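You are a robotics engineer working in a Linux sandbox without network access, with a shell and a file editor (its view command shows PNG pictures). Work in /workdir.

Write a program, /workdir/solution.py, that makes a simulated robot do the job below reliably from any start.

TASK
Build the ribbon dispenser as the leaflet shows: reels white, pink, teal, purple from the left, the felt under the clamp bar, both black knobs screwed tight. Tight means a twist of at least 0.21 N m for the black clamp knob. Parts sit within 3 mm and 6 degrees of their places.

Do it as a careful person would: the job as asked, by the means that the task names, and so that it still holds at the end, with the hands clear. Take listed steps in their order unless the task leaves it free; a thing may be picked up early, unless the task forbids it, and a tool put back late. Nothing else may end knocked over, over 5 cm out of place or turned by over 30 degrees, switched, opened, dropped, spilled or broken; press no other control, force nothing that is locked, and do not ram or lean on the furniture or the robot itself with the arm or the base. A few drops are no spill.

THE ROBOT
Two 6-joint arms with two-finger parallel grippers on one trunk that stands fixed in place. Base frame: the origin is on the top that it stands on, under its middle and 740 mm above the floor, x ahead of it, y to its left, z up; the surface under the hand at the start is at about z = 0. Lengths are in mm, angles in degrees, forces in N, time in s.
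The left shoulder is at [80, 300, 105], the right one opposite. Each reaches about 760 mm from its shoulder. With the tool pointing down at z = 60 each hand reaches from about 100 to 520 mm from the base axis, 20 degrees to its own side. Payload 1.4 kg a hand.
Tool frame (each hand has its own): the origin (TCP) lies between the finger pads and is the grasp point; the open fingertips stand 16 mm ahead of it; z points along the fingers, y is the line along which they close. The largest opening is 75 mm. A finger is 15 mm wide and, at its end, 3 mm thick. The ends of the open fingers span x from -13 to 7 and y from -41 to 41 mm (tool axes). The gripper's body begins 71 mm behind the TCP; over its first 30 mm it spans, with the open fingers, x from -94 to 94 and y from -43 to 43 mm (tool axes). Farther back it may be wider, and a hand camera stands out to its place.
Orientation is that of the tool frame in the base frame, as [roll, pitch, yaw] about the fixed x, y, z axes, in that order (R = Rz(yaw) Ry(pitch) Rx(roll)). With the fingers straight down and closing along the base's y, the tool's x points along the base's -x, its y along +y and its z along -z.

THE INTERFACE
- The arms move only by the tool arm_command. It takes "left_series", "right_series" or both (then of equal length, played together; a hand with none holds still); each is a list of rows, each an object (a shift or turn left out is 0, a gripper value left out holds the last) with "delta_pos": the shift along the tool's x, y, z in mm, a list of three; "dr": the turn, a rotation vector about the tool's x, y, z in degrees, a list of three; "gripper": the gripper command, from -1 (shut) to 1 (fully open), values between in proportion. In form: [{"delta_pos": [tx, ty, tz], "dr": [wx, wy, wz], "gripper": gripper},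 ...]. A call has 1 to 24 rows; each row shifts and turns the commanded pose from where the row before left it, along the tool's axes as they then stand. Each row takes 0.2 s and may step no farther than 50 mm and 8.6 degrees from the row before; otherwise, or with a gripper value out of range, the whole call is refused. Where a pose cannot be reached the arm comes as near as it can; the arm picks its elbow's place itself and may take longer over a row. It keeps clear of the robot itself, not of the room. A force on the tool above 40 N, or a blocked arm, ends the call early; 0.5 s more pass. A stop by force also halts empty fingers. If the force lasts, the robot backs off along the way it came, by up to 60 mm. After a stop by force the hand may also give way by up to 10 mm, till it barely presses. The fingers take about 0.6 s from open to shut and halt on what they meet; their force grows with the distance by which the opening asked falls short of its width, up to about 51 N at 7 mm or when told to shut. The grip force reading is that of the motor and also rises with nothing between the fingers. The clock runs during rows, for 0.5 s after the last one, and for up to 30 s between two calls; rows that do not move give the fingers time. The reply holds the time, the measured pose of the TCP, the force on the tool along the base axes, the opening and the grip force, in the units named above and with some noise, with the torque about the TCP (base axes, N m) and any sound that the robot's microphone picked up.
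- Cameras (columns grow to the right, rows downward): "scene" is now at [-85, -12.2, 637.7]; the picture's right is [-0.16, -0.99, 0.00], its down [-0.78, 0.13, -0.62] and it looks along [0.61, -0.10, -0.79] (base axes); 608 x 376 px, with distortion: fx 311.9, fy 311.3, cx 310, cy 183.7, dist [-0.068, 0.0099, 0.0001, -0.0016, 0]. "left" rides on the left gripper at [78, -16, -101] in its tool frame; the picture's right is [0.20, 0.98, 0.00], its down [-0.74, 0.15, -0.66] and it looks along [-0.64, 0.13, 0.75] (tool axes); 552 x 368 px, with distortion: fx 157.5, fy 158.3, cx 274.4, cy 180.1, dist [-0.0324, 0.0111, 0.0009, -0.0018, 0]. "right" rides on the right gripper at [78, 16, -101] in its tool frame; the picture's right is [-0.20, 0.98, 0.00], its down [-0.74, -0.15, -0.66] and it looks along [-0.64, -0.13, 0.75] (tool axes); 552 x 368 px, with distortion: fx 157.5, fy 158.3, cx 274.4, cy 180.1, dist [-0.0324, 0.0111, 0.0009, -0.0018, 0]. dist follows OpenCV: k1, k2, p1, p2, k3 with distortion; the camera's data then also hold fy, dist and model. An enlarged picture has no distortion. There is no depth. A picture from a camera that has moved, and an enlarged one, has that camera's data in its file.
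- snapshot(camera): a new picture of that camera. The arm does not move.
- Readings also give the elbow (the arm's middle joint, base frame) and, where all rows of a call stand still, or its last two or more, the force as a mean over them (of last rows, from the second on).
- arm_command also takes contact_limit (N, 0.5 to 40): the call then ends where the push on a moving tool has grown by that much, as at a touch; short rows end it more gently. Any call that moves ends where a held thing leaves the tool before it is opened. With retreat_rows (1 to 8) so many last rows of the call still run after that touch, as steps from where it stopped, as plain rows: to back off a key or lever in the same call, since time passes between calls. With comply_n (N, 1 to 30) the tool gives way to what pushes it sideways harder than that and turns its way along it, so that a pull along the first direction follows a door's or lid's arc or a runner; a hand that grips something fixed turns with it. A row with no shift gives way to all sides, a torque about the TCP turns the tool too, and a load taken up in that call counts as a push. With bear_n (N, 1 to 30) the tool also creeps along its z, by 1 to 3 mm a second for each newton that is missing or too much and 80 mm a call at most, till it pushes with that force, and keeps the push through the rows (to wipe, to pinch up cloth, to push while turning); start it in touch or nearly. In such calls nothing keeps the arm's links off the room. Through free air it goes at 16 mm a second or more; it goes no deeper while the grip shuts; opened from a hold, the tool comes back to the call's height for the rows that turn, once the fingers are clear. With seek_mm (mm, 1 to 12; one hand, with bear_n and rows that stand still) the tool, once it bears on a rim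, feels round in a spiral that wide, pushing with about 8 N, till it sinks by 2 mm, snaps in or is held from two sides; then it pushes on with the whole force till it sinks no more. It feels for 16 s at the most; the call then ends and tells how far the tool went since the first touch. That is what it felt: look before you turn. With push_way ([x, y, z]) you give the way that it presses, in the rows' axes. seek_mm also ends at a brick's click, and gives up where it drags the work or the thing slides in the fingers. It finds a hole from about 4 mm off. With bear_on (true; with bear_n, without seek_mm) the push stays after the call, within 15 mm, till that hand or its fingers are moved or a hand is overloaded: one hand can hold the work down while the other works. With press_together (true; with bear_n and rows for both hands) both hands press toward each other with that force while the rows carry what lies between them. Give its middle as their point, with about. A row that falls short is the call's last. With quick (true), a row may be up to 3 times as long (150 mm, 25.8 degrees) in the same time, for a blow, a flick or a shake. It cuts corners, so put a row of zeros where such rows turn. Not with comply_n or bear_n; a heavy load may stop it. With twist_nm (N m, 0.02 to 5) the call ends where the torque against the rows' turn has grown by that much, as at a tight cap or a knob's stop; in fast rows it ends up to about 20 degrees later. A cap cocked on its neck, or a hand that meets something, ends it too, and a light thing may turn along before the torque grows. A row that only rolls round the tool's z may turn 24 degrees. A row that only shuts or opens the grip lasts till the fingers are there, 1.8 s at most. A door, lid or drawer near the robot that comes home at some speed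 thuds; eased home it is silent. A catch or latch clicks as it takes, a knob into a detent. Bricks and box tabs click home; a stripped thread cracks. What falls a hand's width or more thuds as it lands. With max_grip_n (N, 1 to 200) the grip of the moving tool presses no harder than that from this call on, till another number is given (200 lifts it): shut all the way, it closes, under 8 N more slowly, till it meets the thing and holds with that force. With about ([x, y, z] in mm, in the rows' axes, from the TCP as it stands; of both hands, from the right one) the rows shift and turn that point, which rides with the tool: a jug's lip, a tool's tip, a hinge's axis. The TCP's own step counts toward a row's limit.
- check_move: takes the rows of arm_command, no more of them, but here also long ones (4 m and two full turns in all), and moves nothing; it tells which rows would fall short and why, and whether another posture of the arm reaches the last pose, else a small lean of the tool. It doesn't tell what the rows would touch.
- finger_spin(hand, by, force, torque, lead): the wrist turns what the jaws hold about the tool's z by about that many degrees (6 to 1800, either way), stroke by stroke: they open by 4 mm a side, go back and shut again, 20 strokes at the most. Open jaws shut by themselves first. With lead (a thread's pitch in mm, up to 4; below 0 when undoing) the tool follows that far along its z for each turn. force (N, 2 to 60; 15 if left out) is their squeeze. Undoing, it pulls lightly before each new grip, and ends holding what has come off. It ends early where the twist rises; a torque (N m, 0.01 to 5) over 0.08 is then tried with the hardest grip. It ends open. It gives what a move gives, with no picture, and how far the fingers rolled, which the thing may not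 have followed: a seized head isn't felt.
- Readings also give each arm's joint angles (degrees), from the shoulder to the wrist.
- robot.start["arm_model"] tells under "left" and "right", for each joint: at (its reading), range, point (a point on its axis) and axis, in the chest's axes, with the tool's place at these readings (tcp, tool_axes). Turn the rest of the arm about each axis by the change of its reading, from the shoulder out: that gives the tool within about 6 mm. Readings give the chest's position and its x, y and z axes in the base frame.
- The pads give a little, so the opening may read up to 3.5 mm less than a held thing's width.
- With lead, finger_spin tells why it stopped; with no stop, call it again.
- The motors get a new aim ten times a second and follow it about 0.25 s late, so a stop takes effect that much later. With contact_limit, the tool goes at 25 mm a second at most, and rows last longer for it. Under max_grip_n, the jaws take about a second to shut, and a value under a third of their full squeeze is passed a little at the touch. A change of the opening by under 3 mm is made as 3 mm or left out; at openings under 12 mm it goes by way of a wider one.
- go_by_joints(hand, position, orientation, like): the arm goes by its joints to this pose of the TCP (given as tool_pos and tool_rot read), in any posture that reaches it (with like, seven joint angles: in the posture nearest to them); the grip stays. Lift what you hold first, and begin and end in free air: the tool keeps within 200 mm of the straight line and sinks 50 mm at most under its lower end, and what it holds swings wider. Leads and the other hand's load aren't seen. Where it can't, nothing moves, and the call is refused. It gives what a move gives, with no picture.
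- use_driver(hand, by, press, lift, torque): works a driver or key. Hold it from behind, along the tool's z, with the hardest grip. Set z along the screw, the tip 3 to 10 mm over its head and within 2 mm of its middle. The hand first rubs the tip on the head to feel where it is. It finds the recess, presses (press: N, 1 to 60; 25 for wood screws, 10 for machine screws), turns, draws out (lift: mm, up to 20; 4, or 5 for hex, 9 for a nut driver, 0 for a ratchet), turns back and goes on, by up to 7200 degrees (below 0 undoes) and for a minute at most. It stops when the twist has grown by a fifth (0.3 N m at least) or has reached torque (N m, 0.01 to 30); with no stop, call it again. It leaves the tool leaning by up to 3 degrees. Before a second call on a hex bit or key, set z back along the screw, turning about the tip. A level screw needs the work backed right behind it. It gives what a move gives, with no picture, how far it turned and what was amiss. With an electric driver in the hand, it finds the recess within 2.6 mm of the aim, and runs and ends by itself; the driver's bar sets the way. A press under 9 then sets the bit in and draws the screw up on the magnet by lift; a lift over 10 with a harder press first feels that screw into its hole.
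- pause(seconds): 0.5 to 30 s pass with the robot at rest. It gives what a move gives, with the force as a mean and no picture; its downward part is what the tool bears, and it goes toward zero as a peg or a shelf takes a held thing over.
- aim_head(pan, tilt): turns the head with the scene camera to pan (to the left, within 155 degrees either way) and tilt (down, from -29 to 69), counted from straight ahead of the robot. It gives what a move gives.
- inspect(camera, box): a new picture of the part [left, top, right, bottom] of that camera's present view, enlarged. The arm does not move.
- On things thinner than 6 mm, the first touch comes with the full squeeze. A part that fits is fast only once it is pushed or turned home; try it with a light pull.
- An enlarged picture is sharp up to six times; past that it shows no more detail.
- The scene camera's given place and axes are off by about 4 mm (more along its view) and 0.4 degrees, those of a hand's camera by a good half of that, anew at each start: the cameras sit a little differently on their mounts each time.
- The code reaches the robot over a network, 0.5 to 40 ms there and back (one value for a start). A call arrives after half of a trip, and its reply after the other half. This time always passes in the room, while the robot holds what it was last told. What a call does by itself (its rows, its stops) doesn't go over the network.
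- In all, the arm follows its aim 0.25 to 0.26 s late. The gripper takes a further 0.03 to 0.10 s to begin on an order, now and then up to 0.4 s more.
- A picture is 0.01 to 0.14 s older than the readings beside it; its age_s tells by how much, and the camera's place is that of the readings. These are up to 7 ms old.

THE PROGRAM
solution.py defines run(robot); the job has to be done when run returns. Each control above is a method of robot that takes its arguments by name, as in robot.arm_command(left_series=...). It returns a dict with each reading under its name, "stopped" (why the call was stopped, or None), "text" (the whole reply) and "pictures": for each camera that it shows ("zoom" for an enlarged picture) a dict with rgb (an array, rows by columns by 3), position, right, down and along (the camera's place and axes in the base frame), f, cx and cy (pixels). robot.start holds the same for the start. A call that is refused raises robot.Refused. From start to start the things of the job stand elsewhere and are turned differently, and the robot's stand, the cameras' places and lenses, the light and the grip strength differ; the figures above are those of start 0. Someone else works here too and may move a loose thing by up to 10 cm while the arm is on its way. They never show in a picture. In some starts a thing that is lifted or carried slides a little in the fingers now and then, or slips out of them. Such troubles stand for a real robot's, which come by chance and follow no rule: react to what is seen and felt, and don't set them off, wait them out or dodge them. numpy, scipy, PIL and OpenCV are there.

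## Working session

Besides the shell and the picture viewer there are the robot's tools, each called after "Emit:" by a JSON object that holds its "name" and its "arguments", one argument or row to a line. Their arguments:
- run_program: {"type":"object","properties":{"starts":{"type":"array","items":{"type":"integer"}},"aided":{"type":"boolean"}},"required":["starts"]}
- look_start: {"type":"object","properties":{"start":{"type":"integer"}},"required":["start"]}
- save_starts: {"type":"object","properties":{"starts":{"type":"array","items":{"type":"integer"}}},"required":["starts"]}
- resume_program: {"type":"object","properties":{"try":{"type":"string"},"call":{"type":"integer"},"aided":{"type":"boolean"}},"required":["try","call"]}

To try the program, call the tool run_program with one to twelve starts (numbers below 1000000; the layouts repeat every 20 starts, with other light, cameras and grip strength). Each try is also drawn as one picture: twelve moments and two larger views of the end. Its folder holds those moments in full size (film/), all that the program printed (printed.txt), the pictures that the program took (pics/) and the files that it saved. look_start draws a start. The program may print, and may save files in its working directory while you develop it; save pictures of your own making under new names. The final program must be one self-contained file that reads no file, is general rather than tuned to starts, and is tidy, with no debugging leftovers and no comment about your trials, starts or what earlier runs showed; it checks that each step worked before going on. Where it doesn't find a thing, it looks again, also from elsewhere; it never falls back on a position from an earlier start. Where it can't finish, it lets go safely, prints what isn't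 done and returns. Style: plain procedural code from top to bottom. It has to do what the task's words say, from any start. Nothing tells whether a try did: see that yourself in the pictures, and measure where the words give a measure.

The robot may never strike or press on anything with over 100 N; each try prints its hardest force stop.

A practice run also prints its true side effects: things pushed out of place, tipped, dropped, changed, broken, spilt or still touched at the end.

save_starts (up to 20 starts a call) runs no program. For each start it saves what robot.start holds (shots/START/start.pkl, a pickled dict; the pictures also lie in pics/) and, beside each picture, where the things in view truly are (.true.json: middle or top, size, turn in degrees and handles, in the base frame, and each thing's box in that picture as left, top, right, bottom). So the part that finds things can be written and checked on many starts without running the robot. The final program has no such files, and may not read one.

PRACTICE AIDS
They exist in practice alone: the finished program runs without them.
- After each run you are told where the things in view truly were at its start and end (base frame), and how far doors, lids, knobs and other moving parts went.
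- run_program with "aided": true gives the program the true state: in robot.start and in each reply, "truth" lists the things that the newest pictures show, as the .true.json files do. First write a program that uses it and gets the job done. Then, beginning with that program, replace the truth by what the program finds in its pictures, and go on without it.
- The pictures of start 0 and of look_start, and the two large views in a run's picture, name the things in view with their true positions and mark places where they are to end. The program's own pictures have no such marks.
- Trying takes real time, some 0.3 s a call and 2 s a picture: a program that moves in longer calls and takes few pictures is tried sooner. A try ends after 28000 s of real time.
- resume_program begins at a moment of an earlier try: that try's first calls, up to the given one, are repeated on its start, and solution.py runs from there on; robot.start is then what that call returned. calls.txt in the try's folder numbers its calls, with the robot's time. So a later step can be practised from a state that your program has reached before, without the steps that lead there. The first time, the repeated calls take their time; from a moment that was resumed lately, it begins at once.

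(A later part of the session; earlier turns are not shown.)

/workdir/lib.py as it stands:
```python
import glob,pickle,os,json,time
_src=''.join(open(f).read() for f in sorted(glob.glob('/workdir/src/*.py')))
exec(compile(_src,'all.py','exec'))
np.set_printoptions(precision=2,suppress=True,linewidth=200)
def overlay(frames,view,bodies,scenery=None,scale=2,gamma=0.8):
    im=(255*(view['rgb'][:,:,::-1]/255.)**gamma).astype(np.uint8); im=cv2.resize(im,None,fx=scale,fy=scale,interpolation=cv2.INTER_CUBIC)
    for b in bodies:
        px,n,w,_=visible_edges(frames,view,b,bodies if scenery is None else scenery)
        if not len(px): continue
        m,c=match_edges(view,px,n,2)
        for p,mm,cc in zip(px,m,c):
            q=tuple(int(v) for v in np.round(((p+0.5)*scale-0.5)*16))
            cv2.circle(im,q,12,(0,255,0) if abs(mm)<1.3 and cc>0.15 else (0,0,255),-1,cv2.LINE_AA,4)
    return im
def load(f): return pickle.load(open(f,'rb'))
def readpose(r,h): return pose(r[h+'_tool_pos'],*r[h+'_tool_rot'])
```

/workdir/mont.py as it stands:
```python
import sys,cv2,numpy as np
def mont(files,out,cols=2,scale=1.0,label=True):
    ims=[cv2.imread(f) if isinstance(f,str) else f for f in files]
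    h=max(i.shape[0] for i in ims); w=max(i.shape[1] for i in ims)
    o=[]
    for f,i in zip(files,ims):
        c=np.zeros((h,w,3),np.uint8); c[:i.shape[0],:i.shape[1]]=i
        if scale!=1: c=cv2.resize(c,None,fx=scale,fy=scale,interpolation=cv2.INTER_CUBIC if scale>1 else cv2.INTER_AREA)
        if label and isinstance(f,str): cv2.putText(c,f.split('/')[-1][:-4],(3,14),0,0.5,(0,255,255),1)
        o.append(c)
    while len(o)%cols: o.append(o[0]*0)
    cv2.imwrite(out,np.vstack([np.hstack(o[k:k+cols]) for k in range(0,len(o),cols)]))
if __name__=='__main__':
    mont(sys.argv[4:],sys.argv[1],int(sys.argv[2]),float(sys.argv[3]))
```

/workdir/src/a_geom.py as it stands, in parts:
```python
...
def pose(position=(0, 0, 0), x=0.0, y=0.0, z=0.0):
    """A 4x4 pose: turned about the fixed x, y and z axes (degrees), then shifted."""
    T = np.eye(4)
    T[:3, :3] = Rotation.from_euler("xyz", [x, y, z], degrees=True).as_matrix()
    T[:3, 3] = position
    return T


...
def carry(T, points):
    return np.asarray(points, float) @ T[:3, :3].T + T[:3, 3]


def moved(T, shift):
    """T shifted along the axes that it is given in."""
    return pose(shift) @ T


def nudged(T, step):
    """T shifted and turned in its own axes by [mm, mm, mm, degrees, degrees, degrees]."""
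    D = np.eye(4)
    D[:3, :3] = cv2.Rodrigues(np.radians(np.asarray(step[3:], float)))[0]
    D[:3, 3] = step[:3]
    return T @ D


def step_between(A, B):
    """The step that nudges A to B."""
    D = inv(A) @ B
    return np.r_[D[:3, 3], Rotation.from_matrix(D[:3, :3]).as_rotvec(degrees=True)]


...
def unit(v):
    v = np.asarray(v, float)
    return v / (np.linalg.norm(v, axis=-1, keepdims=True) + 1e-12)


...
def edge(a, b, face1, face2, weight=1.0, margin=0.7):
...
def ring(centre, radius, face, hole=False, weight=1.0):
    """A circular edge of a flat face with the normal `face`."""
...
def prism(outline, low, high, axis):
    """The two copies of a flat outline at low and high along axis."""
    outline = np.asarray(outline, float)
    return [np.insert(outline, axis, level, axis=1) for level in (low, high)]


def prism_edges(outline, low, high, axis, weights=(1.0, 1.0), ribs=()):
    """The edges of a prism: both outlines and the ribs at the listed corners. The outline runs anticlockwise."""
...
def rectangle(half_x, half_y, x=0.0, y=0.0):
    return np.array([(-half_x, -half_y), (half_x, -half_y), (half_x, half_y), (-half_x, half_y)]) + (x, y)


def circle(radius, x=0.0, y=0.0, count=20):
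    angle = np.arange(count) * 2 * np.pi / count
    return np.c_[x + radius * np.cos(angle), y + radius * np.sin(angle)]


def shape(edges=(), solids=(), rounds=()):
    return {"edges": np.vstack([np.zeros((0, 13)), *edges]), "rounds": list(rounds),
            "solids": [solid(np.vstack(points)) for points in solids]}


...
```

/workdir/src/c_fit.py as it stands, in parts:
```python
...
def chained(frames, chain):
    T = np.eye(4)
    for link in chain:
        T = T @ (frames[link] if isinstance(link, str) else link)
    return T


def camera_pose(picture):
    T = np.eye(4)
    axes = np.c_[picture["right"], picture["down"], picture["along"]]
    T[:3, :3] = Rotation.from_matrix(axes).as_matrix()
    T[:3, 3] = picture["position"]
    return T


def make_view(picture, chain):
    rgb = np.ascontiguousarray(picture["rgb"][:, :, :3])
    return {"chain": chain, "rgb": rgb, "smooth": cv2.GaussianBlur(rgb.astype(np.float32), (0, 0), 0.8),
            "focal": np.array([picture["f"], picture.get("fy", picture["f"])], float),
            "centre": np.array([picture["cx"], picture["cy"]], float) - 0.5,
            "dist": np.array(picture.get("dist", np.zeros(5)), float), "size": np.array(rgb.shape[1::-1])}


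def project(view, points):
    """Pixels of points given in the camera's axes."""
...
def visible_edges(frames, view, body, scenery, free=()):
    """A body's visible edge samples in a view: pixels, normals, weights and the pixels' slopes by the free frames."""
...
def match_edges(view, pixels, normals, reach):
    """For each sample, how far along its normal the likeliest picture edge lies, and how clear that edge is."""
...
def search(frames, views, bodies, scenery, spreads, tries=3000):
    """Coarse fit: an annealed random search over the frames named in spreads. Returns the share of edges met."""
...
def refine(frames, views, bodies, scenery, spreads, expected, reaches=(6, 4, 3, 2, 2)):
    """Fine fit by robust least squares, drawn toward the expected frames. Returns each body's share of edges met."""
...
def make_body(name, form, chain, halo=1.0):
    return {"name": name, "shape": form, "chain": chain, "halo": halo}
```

View /workdir/pics/m.png

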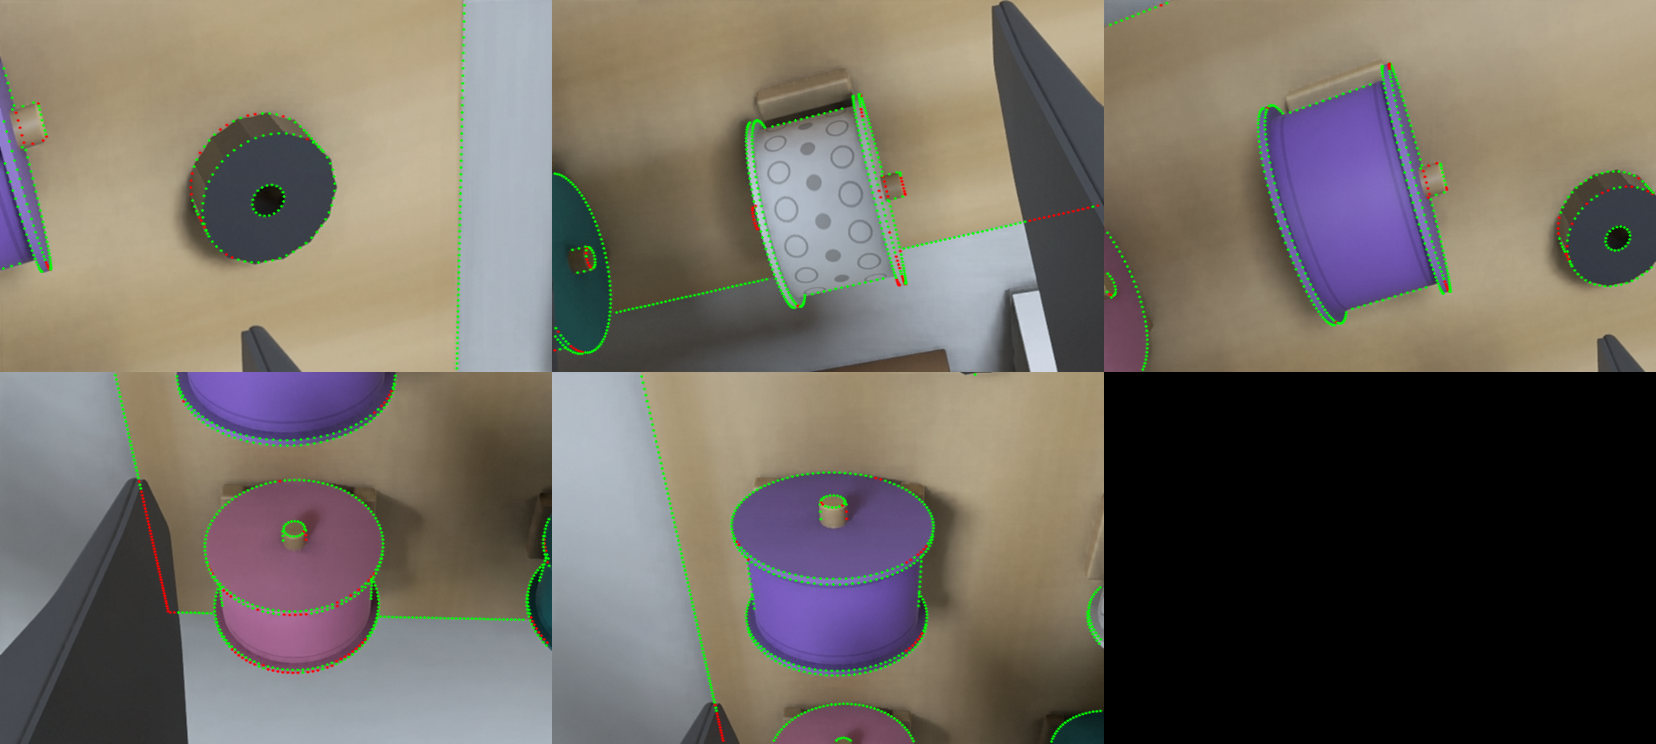

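```bash
cd /workdir; cat > src/b_parts.py <<'EOF'
# ---------------------------------------------------------------- the parts (mm)
# Every part's x points away from the robot and its y to the left, as the part sits in the finished dispenser.

UP = np.array([0.0, 0.0, 1.0])
BASE_TOP, SLOT_X, SLOT_PITCH = 24.0, 29.8, 43.4
STUD_X, STUD_Y, STUD_TOP = -54.2, 104.0, 50.0
THICKNESS = {"felt": 5.0, "bar": 8.0}
TAB, UPRIGHT_TOP, AXLE_HEIGHT = 14.0, 78.0, 60.0
KNOB_HEIGHT, REEL_RADIUS = 13.0, 26.0
RACK_PITCH, BOARD_TOP = 46.0, 8.0
REEL_ORDER = ("white", "pink", "teal", "purple")


def base_shape():
    outline = rectangle(77.15, 124.65)
    edges, rounds = prism_edges(outline, 0, BASE_TOP, 2, (0, 0.4)), []
    for k in range(-2, 3):
        rim = prism(rectangle(30.3, 6.3, SLOT_X, k * SLOT_PITCH), 0, BASE_TOP, 2)[1]
        edges += [edge(rim[i - 1], rim[i], UP, UP) for i in range(4)]
    for side in (-1, 1):
        tip = np.array([STUD_X, side * STUD_Y, STUD_TOP])
        edges.append(ring(tip, 2.0, UP, hole=True, weight=0.5))
        rounds.append((tip - 12 * UP, tip - 2 * UP, 3.0, 2.0))
    return shape(edges, [prism(outline, 0, BASE_TOP, 2)], rounds)


def strip_shape(thickness):
    outline = rectangle(11, 118)
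    edges = prism_edges(outline, 0, thickness, 2, (0.7, 1), range(4))
    edges += [ring((0, side * STUD_Y, thickness), 3.7, UP, hole=True, weight=2) for side in (-1, 1)]
    return shape(edges, [prism(outline, 0, thickness, 2)])


def upright_shape():
    half = [(30, 0), (30, TAB), (39.8, TAB), (39.8, 46), (21.8, UPRIGHT_TOP), (9, UPRIGHT_TOP), (4.15, 71), (4.15, 56.6)]
    mirrored = [(-x, z) for x, z in half[::-1]]
    pieces = [half[:2] + mirrored[-2:], half[2:4] + [(33.8, 56.6), (-33.8, 56.6)] + mirrored[-4:-2], half[3:], mirrored[:5]]
    return shape(prism_edges(half + mirrored, -5.9, 5.9, 1, ribs=range(16)), [prism(p, -5.9, 5.9, 1) for p in pieces])


def reel_shape():
    axis = np.array([0.0, 1.0, 0.0])
    edges, rounds = [], [(-10 * axis, 10 * axis, 23.4, 1.0)]
    solids = [prism(circle(23.4), -13.5, 13.5, 1)]
    for out in (axis, -axis):
        edges += [ring(15.1 * out, REEL_RADIUS, out), ring(13.5 * out, REEL_RADIUS, -out, weight=0.7)]
        rounds.append((15.5 * out, 20 * out, 3.4, 1.0))
        solids.append(prism(circle(REEL_RADIUS, count=32), 13.5 * out[1], 15.1 * out[1], 1))
    return shape(edges, solids, rounds)


def knob_shape():
    top = KNOB_HEIGHT * UP
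    edges = [ring(top, 13.6, UP), ring(0 * UP, 13.6, -UP, weight=0.6), ring(top, 3.27, UP, hole=True, weight=2)]
    return shape(edges, [prism(circle(13.6), 0, KNOB_HEIGHT, 2)], [(0 * UP, top, 13.6, 1.0)])


def rack_shape():
    board, block = rectangle(115, 134.7), rectangle(50, 115, 55)
    return shape(prism_edges(board, 0, BOARD_TOP, 2, (0, 0.5)), [prism(board, 0, BOARD_TOP, 2), prism(block, 0, 16, 2)])


def finger_shape(side):
    """A finger, with y counted from its pad."""
    flip, near = np.array([1, side, 1.0]), (1, 0, 0)
    edges = [edge(flip * (6.0, 3.1, 13), flip * (6.4, 7.2, -11), near, near),
             edge(flip * (6.4, 8.5, -15.5), flip * (6.2, 23.3, -50.5), near, near)]
    levels = [(16.5, -7, 0, 3), (-13, -37, 1, 7.5), (-53, -85, 2.5, 25), (-72, -92, 3, 25)]
    slices = [flip * [(x, y, z) for x in (far, 6.5) for y in (inner, outer)] for z, far, inner, outer in levels]
    return shape(edges, [slices[:2], slices[1:]])


def palm_shape(side):
    """The gripper's body, the wrist and the camera on its stalk."""
    camera = prism(rectangle(16, 16, 92, -19 * side), -135, -103, 2)
    stalk = [prism(rectangle(7, 7, 92, -19 * side), -135, -120, 2)[0], prism(rectangle(7, 7, -12), -165, -145, 2)[0]]
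    return shape(solids=[prism(rectangle(51, 45, -44), -101, -66, 2), prism(circle(36, -44), -250, -100, 2), camera, stalk])


SHAPES = {"base": base_shape(), "felt": strip_shape(THICKNESS["felt"]), "bar": strip_shape(THICKNESS["bar"]),
          "upright": upright_shape(), "reel": reel_shape(), "knob": knob_shape(), "rack": rack_shape()}
SIDE = {"left": 1, "right": -1}
FINGERS = {side: finger_shape(side) for side in (-1, 1)}
PALMS = {hand: palm_shape(side) for hand, side in SIDE.items()}


EOF
cat > src/d_arm.py <<'EOF'
# ---------------------------------------------------------------- the arms
# Readings come from the motors and differ from the true pose. Each arm keeps an estimate of that difference (six
# joint offsets and a shift), which is renewed whenever its camera has placed the hand. Goals are true poses.

JOINTS = [0, 1, 3, 4, 5, 6]
OFFSET_SPREAD = np.array([1, 1, 1, 1.5, 1.5, 1.5, 3, 3, 3]) ** 2


class Failed(Exception):
    """A step of the job did not work."""


def make_arm(start, hand):
    model, chest = start["arm_model"][hand], np.array(start["chest position"])
    rest = pose(model["tcp"] + chest)
    rest[:3, :3] = Rotation.from_matrix(np.transpose(model["tool_axes"])).as_matrix()
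    return {"at": np.array(model["at"])[JOINTS], "range": np.array(model["range"])[JOINTS], "rest": rest,
            "point": np.array(model["point"])[JOINTS] + chest, "axis": unit(np.array(model["axis"])[JOINTS]),
            "offsets": np.zeros(9), "aim": pose(start[hand + "_tool_pos"], *start[hand + "_tool_rot"]),
            "holds": None, "lag": np.full(6, 0.15), "way": 0.0}


def forward(arm, joints):
    """The tool's pose at these joint angles, its slopes by them (mm and degrees a degree), and the joints' places."""
    T, axes, points = np.eye(4), [], []
    for axis, point, angle in zip(arm["axis"], arm["point"], joints - arm["at"]):
        axes.append(T[:3, :3] @ axis)
        points.append(carry(T, point))
        turn = np.eye(4)
        turn[:3, :3] = cv2.Rodrigues(axis * np.radians(angle))[0]
        turn[:3, 3] = point - turn[:3, :3] @ point
        T = T @ turn
    T = T @ arm["rest"]
    return T, np.vstack([np.radians(np.cross(axes, T[:3, 3] - points)).T, np.transpose(axes)]), np.array(points)


def gap(A, B):
    """The shift and turn from A to B along the base's axes."""
    return np.r_[B[:3, 3] - A[:3, 3], np.degrees(cv2.Rodrigues(B[:3, :3] @ A[:3, :3].T)[0].ravel())]


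def bridged(A, shift_and_turn):
    """A shifted and turned along the base's axes."""
    return nudged(A, (np.reshape(shift_and_turn, (2, 3)) @ A[:3, :3]).ravel())


def solve_joints(arm, goal, joints=None):
    """Joint angles for a pose, and the least room (degrees) that they leave; far below 0 if it is out of reach."""
    joints = np.array(arm["at"] if joints is None else joints, float)
    weight = np.array([1, 1, 1, 4, 4, 4.0])
    for _ in range(40):
        T, slopes, _ = forward(arm, joints)
        miss, slopes = gap(T, goal) * weight, slopes * weight[:, None]
        if np.linalg.norm(miss) < 0.02:
            room = np.minimum(joints - arm["range"][:, 0], arm["range"][:, 1] - joints)
            return joints, np.min(room - (0, 0, 22, 0, 0, 0))
        step = np.linalg.solve(slopes.T @ slopes + 0.01 * np.eye(6), slopes.T @ miss)
        joints += step * min(1, 20 / np.abs(step).max())
        joints[2] = max(joints[2], 4)
    return joints, -100.0


def offset_slopes(arm, joints):
    return np.c_[forward(arm, joints)[1], np.eye(6, 3)]


def take_reading(job, reply):
    job["reply"] = reply
    for hand, arm in job["arms"].items():
        arm["read"] = pose(reply[hand + "_tool_pos"], *reply[hand + "_tool_rot"])
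        arm["joints"] = np.array(reply[hand + "_joint angles"])[JOINTS]
        arm["opening"] = reply[hand + "_gripper_width"]
        job["frames"][hand] = bridged(arm["read"], offset_slopes(arm, arm["joints"]) @ arm["offsets"])
    return reply


def learn_offsets(job, hand):
    """Renew the arm's offsets so that they explain where its camera has just placed the hand."""
    arm = job["arms"][hand]
    slopes = offset_slopes(arm, arm["joints"])
    miss = gap(arm["read"], job["frames"][hand]) - slopes @ arm["offsets"]
    spread = slopes * OFFSET_SPREAD
    arm["offsets"] += spread.T @ np.linalg.solve(spread @ slopes.T + 1e-6 * np.eye(6), miss)


def as_read(arm, goal):
    """The reading at which the tool truly is at goal."""
    joints = solve_joints(arm, goal, arm["joints"])[0] - arm["offsets"][:6]
    return bridged(goal, -offset_slopes(arm, joints) @ arm["offsets"])


def rows_between(A, B, stride, turn=7.0):
    whole = gap(A, B)
    count = int(max(1, np.ceil(np.linalg.norm(whole[:3]) / stride), np.ceil(np.linalg.norm(whole[3:]) / turn)))
    stations = [bridged(A, whole * k / count) for k in range(count + 1)]
    steps = [step_between(a, b) for a, b in zip(stations, stations[1:])]
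    return [{"delta_pos": s[:3].tolist(), "dr": s[3:].tolist()} for s in steps]


def grip_value(opening):
    return float(np.clip(opening / 37.5 - 1, -1, 1))


def send(job, hand, aims, stride=30.0, opening=None, **options):
    """Lead the commanded pose through aims (as read). Returns why the call was stopped, or None."""
    arm, rows = job["arms"][hand], []
    for aim in aims:
        rows += rows_between(arm["aim"], aim, stride)
        arm["aim"] = aim
    if opening is not None:
        rows[0]["gripper"] = grip_value(opening)
    for first in range(0, len(rows), 24):
        reply = take_reading(job, job["robot"].arm_command(**{hand + "_series": rows[first:first + 24]}, **options))
        short = "out of reach" in reply["text"]
        log(job, 'send', hand, len(rows), 'at', job["frames"][hand][:3, 3], 'lag', gap(arm["read"], arm["aim"]), 'F', reply[hand + "_contact_force"], 'w', arm["opening"], reply["stopped"] or '', [l for l in reply["text"].split("\n") if "reach" in l] or '')  # DBG
        if reply["stopped"] or short or "bear_n" in options or "comply_n" in options:
            arm["aim"] = arm["read"]
        if reply["stopped"]:
            return reply["stopped"]
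    return None


def move(job, hand, *goals, **options):
    """Move through true poses."""
    arm = job["arms"][hand]
    return send(job, hand, [as_read(arm, goal) for goal in goals], **options)


def set_grip(job, hand, opening, force=200):
    rows = [{"gripper": grip_value(opening)}]
    reply = take_reading(job, job["robot"].arm_command(**{hand + "_series": rows}, max_grip_n=force))
    log(job, 'grip', hand, opening, '->', reply[hand + "_gripper_width"], reply[hand + "_grasp_force"], 'F', reply[hand + "_contact_force"], reply["stopped"] or '')  # DBG
    return job["arms"][hand]["opening"]


def pointing(position, yaw=0.0, tilt=0.0):
    """A tool pose: fingers down, closing along y and the camera at -x; then tilted forward and turned by yaw."""
    return pose(position, y=-tilt, z=yaw) @ np.diag([-1.0, 1, -1, 1])


EOF
cat > src/e_look.py <<'EOF'
# ---------------------------------------------------------------- looking at the things

def kind_of(name):
    return "reel" if name in REEL_ORDER else name.split()[0]


def body_of(job, name):
    """A part as a body. Its frame is given in that of its holder (a hand or the base), if it has one."""
    holder = job["holder"].get(name)
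    halo = -0.3 if name in ("base", "rack") else 0.3
    return make_body(name, SHAPES[kind_of(name)], [holder, name] if holder else [name], halo)


def place_of(job, name):
    return chained(job["frames"], body_of(job, name)["chain"])


def hand_over(job, name, holder):
    """From now on the part moves with holder (None: it lies by itself)."""
    T = place_of(job, name)
    job["frames"][name] = inv(job["frames"][holder]) @ T if holder else T
    job["holder"][name] = holder


def fingers_of(job, hand):
    half = job["arms"][hand]["opening"] / 2
    return [make_body(f"{hand} finger {side}", FINGERS[side], [hand, pose((0, side * half, 0))]) for side in (-1, 1)]


def scenery(job, camera):
    """Everything that may hide an edge from a camera."""
    bodies = [body_of(job, name) for name in job["holder"]]
    for hand, arm in job["arms"].items():
        bodies += fingers_of(job, hand)
        palm = dict(PALMS[hand], solids=PALMS[hand]["solids"][:2]) if hand == camera else PALMS[hand]
        bodies.append(make_body(hand + " palm", palm, [hand], 2.0))
        if camera == "scene":
            points, cube = forward(arm, arm["joints"])[2], np.vstack(prism(circle(38, count=8), -34, 34, 2))
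            links = shape(solids=[(points[k] + cube, points[k + 1] + cube) for k in (0, 1, 2)])
            bodies.append(make_body(hand + " arm", links, []))
    return bodies


def corners_of(job, *names):
    return np.vstack([carry(place_of(job, n), points) for n in names for _, points in SHAPES[kind_of(n)]["solids"]])


def look(job, camera, points=None, margin=8.0):
    """A new view: the camera's whole picture, or an enlarged one around points (with a margin in mm)."""
    whole = job["whole"][camera]
    if points is None:
        return make_view(job["robot"].snapshot(camera=camera)["pictures"][camera], whole["chain"])
    local = carry(inv(chained(job["frames"], whole["chain"])), points)
    local[:, 2] = np.maximum(local[:, 2], 20)
    pixels, room = project(whole, local), margin * whole["focal"] / local[:, 2:]
    low, high = np.clip([(pixels - room).min(axis=0), (pixels + room).max(axis=0)], 0, whole["size"])
    half = np.maximum((high - low) / 2, whole["size"] / 11)
    middle = np.clip((low + high) / 2, half, whole["size"] - half)
    box = [int(v) for v in np.r_[middle - half, middle + half]]
    return make_view(job["robot"].inspect(camera=camera, box=box)["pictures"]["zoom"], whole["chain"])


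def fit(job, views, names, spreads, coarse=(), camera=None):
    """Fit the frames in spreads to the named parts' edges. Each (frame, parts) in coarse is searched for first."""
    frames = job["frames"]
    spreads = {name: np.array(spread, float) for name, spread in spreads.items()}
    expected, others = dict(frames), scenery(job, camera or views[0]["chain"][0])
    for frame, parts in coarse:
        search(frames, views, [body_of(job, n) for n in parts], others, {frame: spreads[frame]})
    met, doubt = refine(frames, views, [body_of(job, n) for n in names], others, spreads, expected)
    log(job, 'fit', {k: round(float(v), 2) for k, v in met.items()}, *[f"{k}: {step_between(expected[k], frames[k])} +-{doubt[k]}" for k in spreads])  # DBG
    for view in views: shot(job, view, [body_of(job, n) for n in names], others)  # DBG
    for hand in job["arms"]:
        if hand in spreads:
            learn_offsets(job, hand)
    return met


def calibrate_mount(job, hand):
    """Place the hand's camera on the hand by looking at the open fingers. Returns whether they were seen well."""
    frames, mount = job["frames"], hand + " mount"
    view = look(job, hand, carry(frames[hand], [(6, y, z) for y in (-58, 58) for z in (16, -45)]), 3)
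    spreads, expected = {mount: np.array([1.5, 1.5, 2.5, 0.2, 0.2, 0.2])}, dict(frames)
    search(frames, [view], fingers_of(job, hand), [], spreads)
    met = refine(frames, [view], fingers_of(job, hand), [], spreads, expected)[0]
    log(job, 'mount', hand, met, step_between(expected[mount], frames[mount]))  # DBG
    shot(job, view, fingers_of(job, hand), [])  # DBG
    if min(met.values()) < 0.75:
        frames[mount] = expected[mount]
    return min(met.values()) >= 0.75


def begin(robot):
    start = robot.start
    job = {"robot": robot, "frames": {"scene": camera_pose(start["pictures"]["scene"])}, "holder": {}, "done": [],
           "arms": {hand: make_arm(start, hand) for hand in SIDE},
           "whole": {"scene": make_view(start["pictures"]["scene"], ["scene"])}}
    take_reading(job, start)
    for hand in SIDE:
        job["frames"][hand + " mount"] = inv(job["frames"][hand]) @ camera_pose(start["pictures"][hand])
        job["whole"][hand] = make_view(start["pictures"][hand], [hand, hand + " mount"])
    return job


EOF
cat > src/1_dbg.py <<'EOF'
import os, pickle, time  # DBG
np.set_printoptions(precision=2, suppress=True, linewidth=250)  # DBG
def log(job, *a):  # DBG
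    with open('log.txt', 'a') as f: print(f"{job['reply']['t']:6.1f}", *a, file=f)  # DBG
def shot(job, view, bodies, others):  # DBG
    n = job['nshot'] = job.get('nshot', 0) + 1  # DBG
    im = (255 * (view['rgb'][:, :, ::-1] / 255.) ** 0.75).astype(np.uint8)  # DBG
    for b in bodies:  # DBG
        px, nr, w, _ = visible_edges(job['frames'], view, b, others)  # DBG
        if not len(px): continue  # DBG
        m, c = match_edges(view, px, nr, 2)  # DBG
        for p, mm, cc in zip(px, m, c): cv2.circle(im, tuple(int(v) for v in np.round(p * 16)), 10, (0, 255, 0) if abs(mm) < 1.3 and cc > 0.15 else (0, 0, 255), -1, cv2.LINE_AA, 4)  # DBG
    os.makedirs('o', exist_ok=True); cv2.imwrite(f'o/{n:03d}.jpg', im)  # DBG
    pickle.dump(dict(view={k: v for k, v in view.items() if k not in ('smooth', 'distances', 'rgb')}, png=cv2.imencode('.png', view['rgb'])[1], frames=job['frames'], holder=job['holder'], arms=job['arms']), open(f'o/{n:03d}.pkl', 'wb'))  # DBG
    log(job, '   shot', n)  # DBG
EOF
cat > exp.py <<'EOF'
import sys; sys.path.insert(0,'/workdir')
from lib import *
def aided(job):
    T=job['robot'].start['truth']; F=job['frames']; H=job['holder']
    def put(n,c,z,yaw): F[n]=pose((c[0],c[1],z),z=yaw); H[n]=None
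    k=u=0
    for t in T:
        n,c=t['name'],t['centre']
        if 'upright' in n and 'board' not in n: put(f'upright {u}',c,8,t['yaw']+90); u+=1
        if 'felt' in n: put('felt',c,16,t['yaw']+90)
        if 'bar' in n: put('bar',c,16,t['yaw']+90)
        if 'knob' in n: put(f'knob {k}',c,t['foot_top_z'][0],0); k+=1
        if n.endswith('reel'): put(n.split()[0],c,34,t['yaw'])
        if n=='board of uprights': put('rack',c,0,t['yaw']+90)
    put('base',(314,-60),0,0)
EOF
cat > solution.py <<'EOF'
import sys; sys.path.insert(0,'/workdir')
from exp import *
def run(robot):
    job=begin(robot); aided(job); F=job['frames']
    for h,s in SIDE.items():
        move(job,h,pointing((380,s*296,145),0,5),pointing((220,s*300,140),0,5))
        calibrate_mount(job,h)
    v=look(job,'scene',corners_of(job,'base'))
    fit(job,[v],['base'],{'scene':[4,4,4,.4,.4,.4]},[('scene',['base'])])
    h='left'; name='upright 4'; ups=[f'upright {k}' for k in range(5)]
    grip=pointing((14,0,62),0,30)
    move(job,h,moved(place_of(job,name)@grip,(0,0,70)),opening=28)
    v=look(job,h); A=ups+['rack','bar','felt','base']
    fit(job,[v],A,{h:[6,6,6,2.5,2.5,2.5]},[(h,A)])
    move(job,h,moved(place_of(job,name)@grip,(0,0,40)))
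    v=look(job,h,corners_of(job,name,'upright 3'))
    fit(job,[v],[name,'upright 3','rack','base'],{h:[2,2,2,.5,.5,.5],name:[1,.5,.2,.5,.1,.5]},[(h,[name,'upright 3'])])
    move(job,h,place_of(job,name)@grip,stride=12)
    v=look(job,h,corners_of(job,name,'upright 3'))
    fit(job,[v],[name,'upright 3','rack','base'],{h:[2,2,2,.5,.5,.5],name:[1,.5,.2,.5,.1,.5]},[(h,[name,'upright 3'])])
    log(job,'off',gap(place_of(job,name)@grip,F[h]))
    set_grip(job,h,0); hand_over(job,name,h)
    move(job,h,moved(F[h],(0,0,32)),stride=10)
    v=look(job,h,corners_of(job,name))
    fit(job,[v],[name],{name:[2,1,2,1,2,1]},[(name,[name])])
    slot=F['base']@pose((SLOT_X,2*SLOT_PITCH,BASE_TOP+25))
    move(job,h,slot@inv(F[name]))
    move(job,'right',pointing((300,-150,140),60,30),pointing((344,-110,110),85,35))
    for hh in ('right','left'):
        v=look(job,hh)
        fit(job,[v],['base'],{hh:[6,6,6,2.5,2.5,2.5]},[(hh,['base'])])
    vs=[look(job,c,np.vstack([corners_of(job,name),carry(F['base'],[(0,60,24),(60,110,24)])])) for c in ('left','right','scene')]
    fit(job,vs,['base',name],{name:[2,1,2,1,2,1],'left':[2,2,2,.5,.5,.5],'right':[2,2,2,.5,.5,.5]},[(name,[name])])
    v=look(job,'right',carry(place_of(job,name),[(-30,0,0),(30,0,14)]),3)
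    fit(job,[v],['base',name],{name:[.1]*6})
    v=look(job,'left',carry(place_of(job,name),[(-30,0,0),(30,0,14)]),3)
    fit(job,[v],['base',name],{name:[.1]*6})
EOF
```

```text
(no output)
```

Emit:
{"name": "run_program", "arguments": {
  "starts": [0],
  "aided": true
}}

```text
start 0: the program ran to its end; ended at 20 s after 23 calls; force stops 0; side effects: trim cheek4 is still touched; picture: runs/008_start0/film.png
truly, at the start (base frame, mm): wooden upright middle [385.0, 336.0, 47.0], turned -90.0 degrees; wooden upright middle [385.0, 290.0, 47.0], turned -90.0 degrees; wooden upright middle [386.0, 244.0, 47.0], turned -90.0 degrees; wooden upright middle [386.0, 198.0, 47.0], turned -90.0 degrees; wooden upright middle [386.0, 152.0, 47.0], turned -90.0 degrees; white lace reel middle [383.0, -320.0, 34.0], turned 2.0 degrees; pink ribbon reel middle [287.0, -414.0, 34.0], turned 2.0 degrees; teal ribbon reel middle [387.0, -410.0, 34.0], turned 2.0 degrees; purple ribbon reel middle [283.0, -324.0, 34.0], turned 2.0 degrees; green felt strip middle [241.0, 244.0, 19.0], turned -90.0 degrees; silver clamp bar middle [296.0, 244.0, 20.0], turned -90.0 degrees; black clamp knob middle [314.0, -262.0, 15.0], turned -170.0 degrees; black clamp knob middle [408.0, -225.0, 15.0], turned -130.0 degrees; board of uprights middle [331.0, 244.0, 8.0], turned -90.0 degrees; board of reels middle [334.0, -342.0, 7.0], turned -88.0 degrees; small pink lace top middle [602.0, 277.0, 31.0], its own corners (two of the hem, then the upper outer ends) [[618.0, 350.0, 10.0], [666.0, 185.0, 2.0], [597.0, 252.0, 1.0], [583.0, 273.0, 1.0]], the middle of its top edge [662.0, 247.0, 2.0], 15% lying open
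truly, at the end (base frame, mm): wooden upright middle [385.0, 336.0, 47.0], turned -90.0 degrees; wooden upright middle [385.0, 290.0, 47.0], turned -90.0 degrees; wooden upright middle [386.0, 244.0, 47.0], turned -90.0 degrees; wooden upright middle [386.0, 198.0, 47.0], turned -90.0 degrees; wooden upright middle [345.0, 29.0, 84.0], turned -90.0 degrees; white lace reel middle [383.0, -320.0, 34.0], turned 2.0 degrees; pink ribbon reel middle [287.0, -414.0, 34.0], turned 2.0 degrees; teal ribbon reel middle [387.0, -410.0, 34.0], turned 2.0 degrees; purple ribbon reel middle [283.0, -324.0, 34.0], turned 2.0 degrees; green felt strip middle [241.0, 244.0, 19.0], turned -90.0 degrees; silver clamp bar middle [296.0, 244.0, 20.0], turned -90.0 degrees; black clamp knob middle [314.0, -262.0, 15.0], turned -170.0 degrees; black clamp knob middle [408.0, -225.0, 15.0], turned -130.0 degrees; dispenser base middle [314.0, -60.0, 25.0], turned -90.0 degrees; dispenser leaflet middle [571.0, -64.0, 133.0], turned -92.0 degrees; board of uprights middle [331.0, 244.0, 8.0], turned -90.0 degrees
```

```bash
cd /workdir; d=$(ls -d runs/* | tail -1); cat $d/log.txt; python3 mont.py pics/m.png 3 1.0 $(ls $d/o/*.jpg | tail -n +3)
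```

```text
   2.2 send left 8 at [220.3 300.4 140.6] lag [-0.3 -0.4 -0.6 -0.   0.2 -0.1] F [4.4, -3.2, 2.9] w 74.9  
   2.2 mount left {'left finger -1': np.float64(0.5365561816947948), 'left finger 1': np.float64(0.6145145100680909)} [-1.22  0.56  0.1  -0.01 -0.05  0.01]
   2.2    shot 1
   4.5 send right 8 at [ 222.5 -301.9  138.7] lag [-2.5  1.9  1.3  0.   0.1  0.2] F [3.1, 1.5, 1.5] w 74.9  
   4.5 mount right {'right finger -1': np.float64(0.6157840285365314), 'right finger 1': np.float64(0.6060041794893767)} [ 0.85  0.27  0.83 -0.01  0.03 -0.02]
   4.5    shot 2
   4.5 fit {'base': 0.97} scene: [ 1.93 -1.31  0.1   0.04  0.14  0.19] +-[2.16 1.9  0.58 0.15 0.16 0.08]
   4.5    shot 3
   7.2 send left 8 at [400.  154.2 140. ] lag [ 0.  -2.2  0.  -0.  -0.4  0.3] F [-5.4, 3.7, -3.2] w 28.1  
   7.2 fit {'upright 0': 0.9, 'upright 1': 0.9, 'upright 2': 0.89, 'upright 3': 0.9, 'upright 4': 0.93, 'rack': 1.0, 'bar': 0.0, 'felt': 0.0, 'base': 1.0} left: [2.58 1.26 1.83 0.92 1.39 1.11] +-[0.59 0.32 0.63 0.15 0.42 0.08]
   7.2    shot 4
   8.4 send left 1 at [401.14 152.49 110.29] lag [-1.14 -0.49 -0.28  0.17 -0.02  0.23] F [3.7, -1.2, 2.6] w 28.1  
   8.4 fit {'upright 4': 0.89, 'upright 3': 0.87, 'rack': 0.97, 'base': 0.0} left: [-0.09  0.54  0.26  0.08 -0.11  0.35] +-[0.29 0.33 0.38 0.21 0.22 0.17] upright 4: [-0.38  0.05  0.    0.25  0.01 -0.  ] +-[0.28 0.21 0.19 0.23 0.1  0.23]
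   8.4    shot 5
  10.2 send left 4 at [400.12 152.16  72.5 ] lag [-0.47 -0.37 -2.5   0.05 -0.02  0.11] F [5.1, -2.6, 1.9] w 28.1  
  10.2 fit {'upright 4': 0.83, 'upright 3': 0.85, 'rack': 0.91, 'base': 0.0} left: [-0.64 -0.1   0.22  0.01 -0.06  0.18] +-[0.22 0.21 0.25 0.19 0.27 0.16] upright 4: [-0.09  0.02  0.03  0.06  0.01 -0.07] +-[0.32 0.2  0.18 0.22 0.1  0.21]
  10.2    shot 6
  10.2 off [ 1.23  0.33  2.61 -0.02 -0.04 -0.21]
  11.5 grip left 0 -> 11.4 51.2 F [0.9, -0.6, 0.5] 
  12.8 send left 4 at [400.21 152.08  97.46] lag [ 0.61 -0.6   6.2  -0.32 -0.8  -0.  ] F [-0.8, -0.7, -1.8] w 11.4  
  12.8 fit {'upright 4': 0.92} upright 4: [-0.15  0.46  0.58 -0.45 -0.41 -0.23] +-[0.43 0.12 0.33 0.15 0.66 0.18]
  12.8    shot 7
  14.6 send left 5 at [359.43  26.72 110.09] lag [ 0.29 -1.05  1.84 -0.3  -0.2   0.34] F [-4.2, 6.2, -2.6] w 11.4  
  18.0 send right 14 at [ 343.6 -109.5  109.8] lag [ 0.4  -0.5   0.2   0.11  0.07  0.06] F [-1.1, 0.0, -1.1] w 74.9  
  18.0 fit {'base': 0.99} right: [ 6.25  3.08  0.99 -1.81  1.    3.9 ] +-[0.32 0.84 0.57 0.47 0.26 0.27]
  18.0    shot 8
  18.0 fit {'base': 1.0} left: [ 1.24  0.68  1.85 -0.27  0.21 -0.23] +-[0.65 0.41 1.03 0.29 0.52 0.24]
  18.0    shot 9
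  18.0 fit {'base': 0.94, 'upright 4': 0.69} upright 4: [ 0.95  0.26 -0.14 -0.08 -0.   -0.16] +-[0.31 0.14 0.25 0.16 0.31 0.22] left: [-0.11  0.02 -0.18 -0.03  0.12 -0.02] +-[0.25 0.2  0.36 0.14 0.21 0.14] right: [ 0.47  0.08 -0.42  0.05 -0.11  0.09] +-[0.31 0.57 0.5  0.19 0.14 0.13]
  18.0    shot 10
  18.0    shot 11
  18.0    shot 12
  18.0 fit {'base': 0.98, 'upright 4': 0.79} upright 4: [-0.01  0.02  0.02 -0.01  0.01 -0.  ] +-[0.07 0.1  0.08 0.1  0.08 0.1 ]
  18.0    shot 13
  18.0 fit {'base': 0.99, 'upright 4': 0.73} upright 4: [-0.   -0.06 -0.01 -0.   -0.   -0.01] +-[0.1  0.04 0.1  0.08 0.1  0.07]
  18.0    shot 14
```

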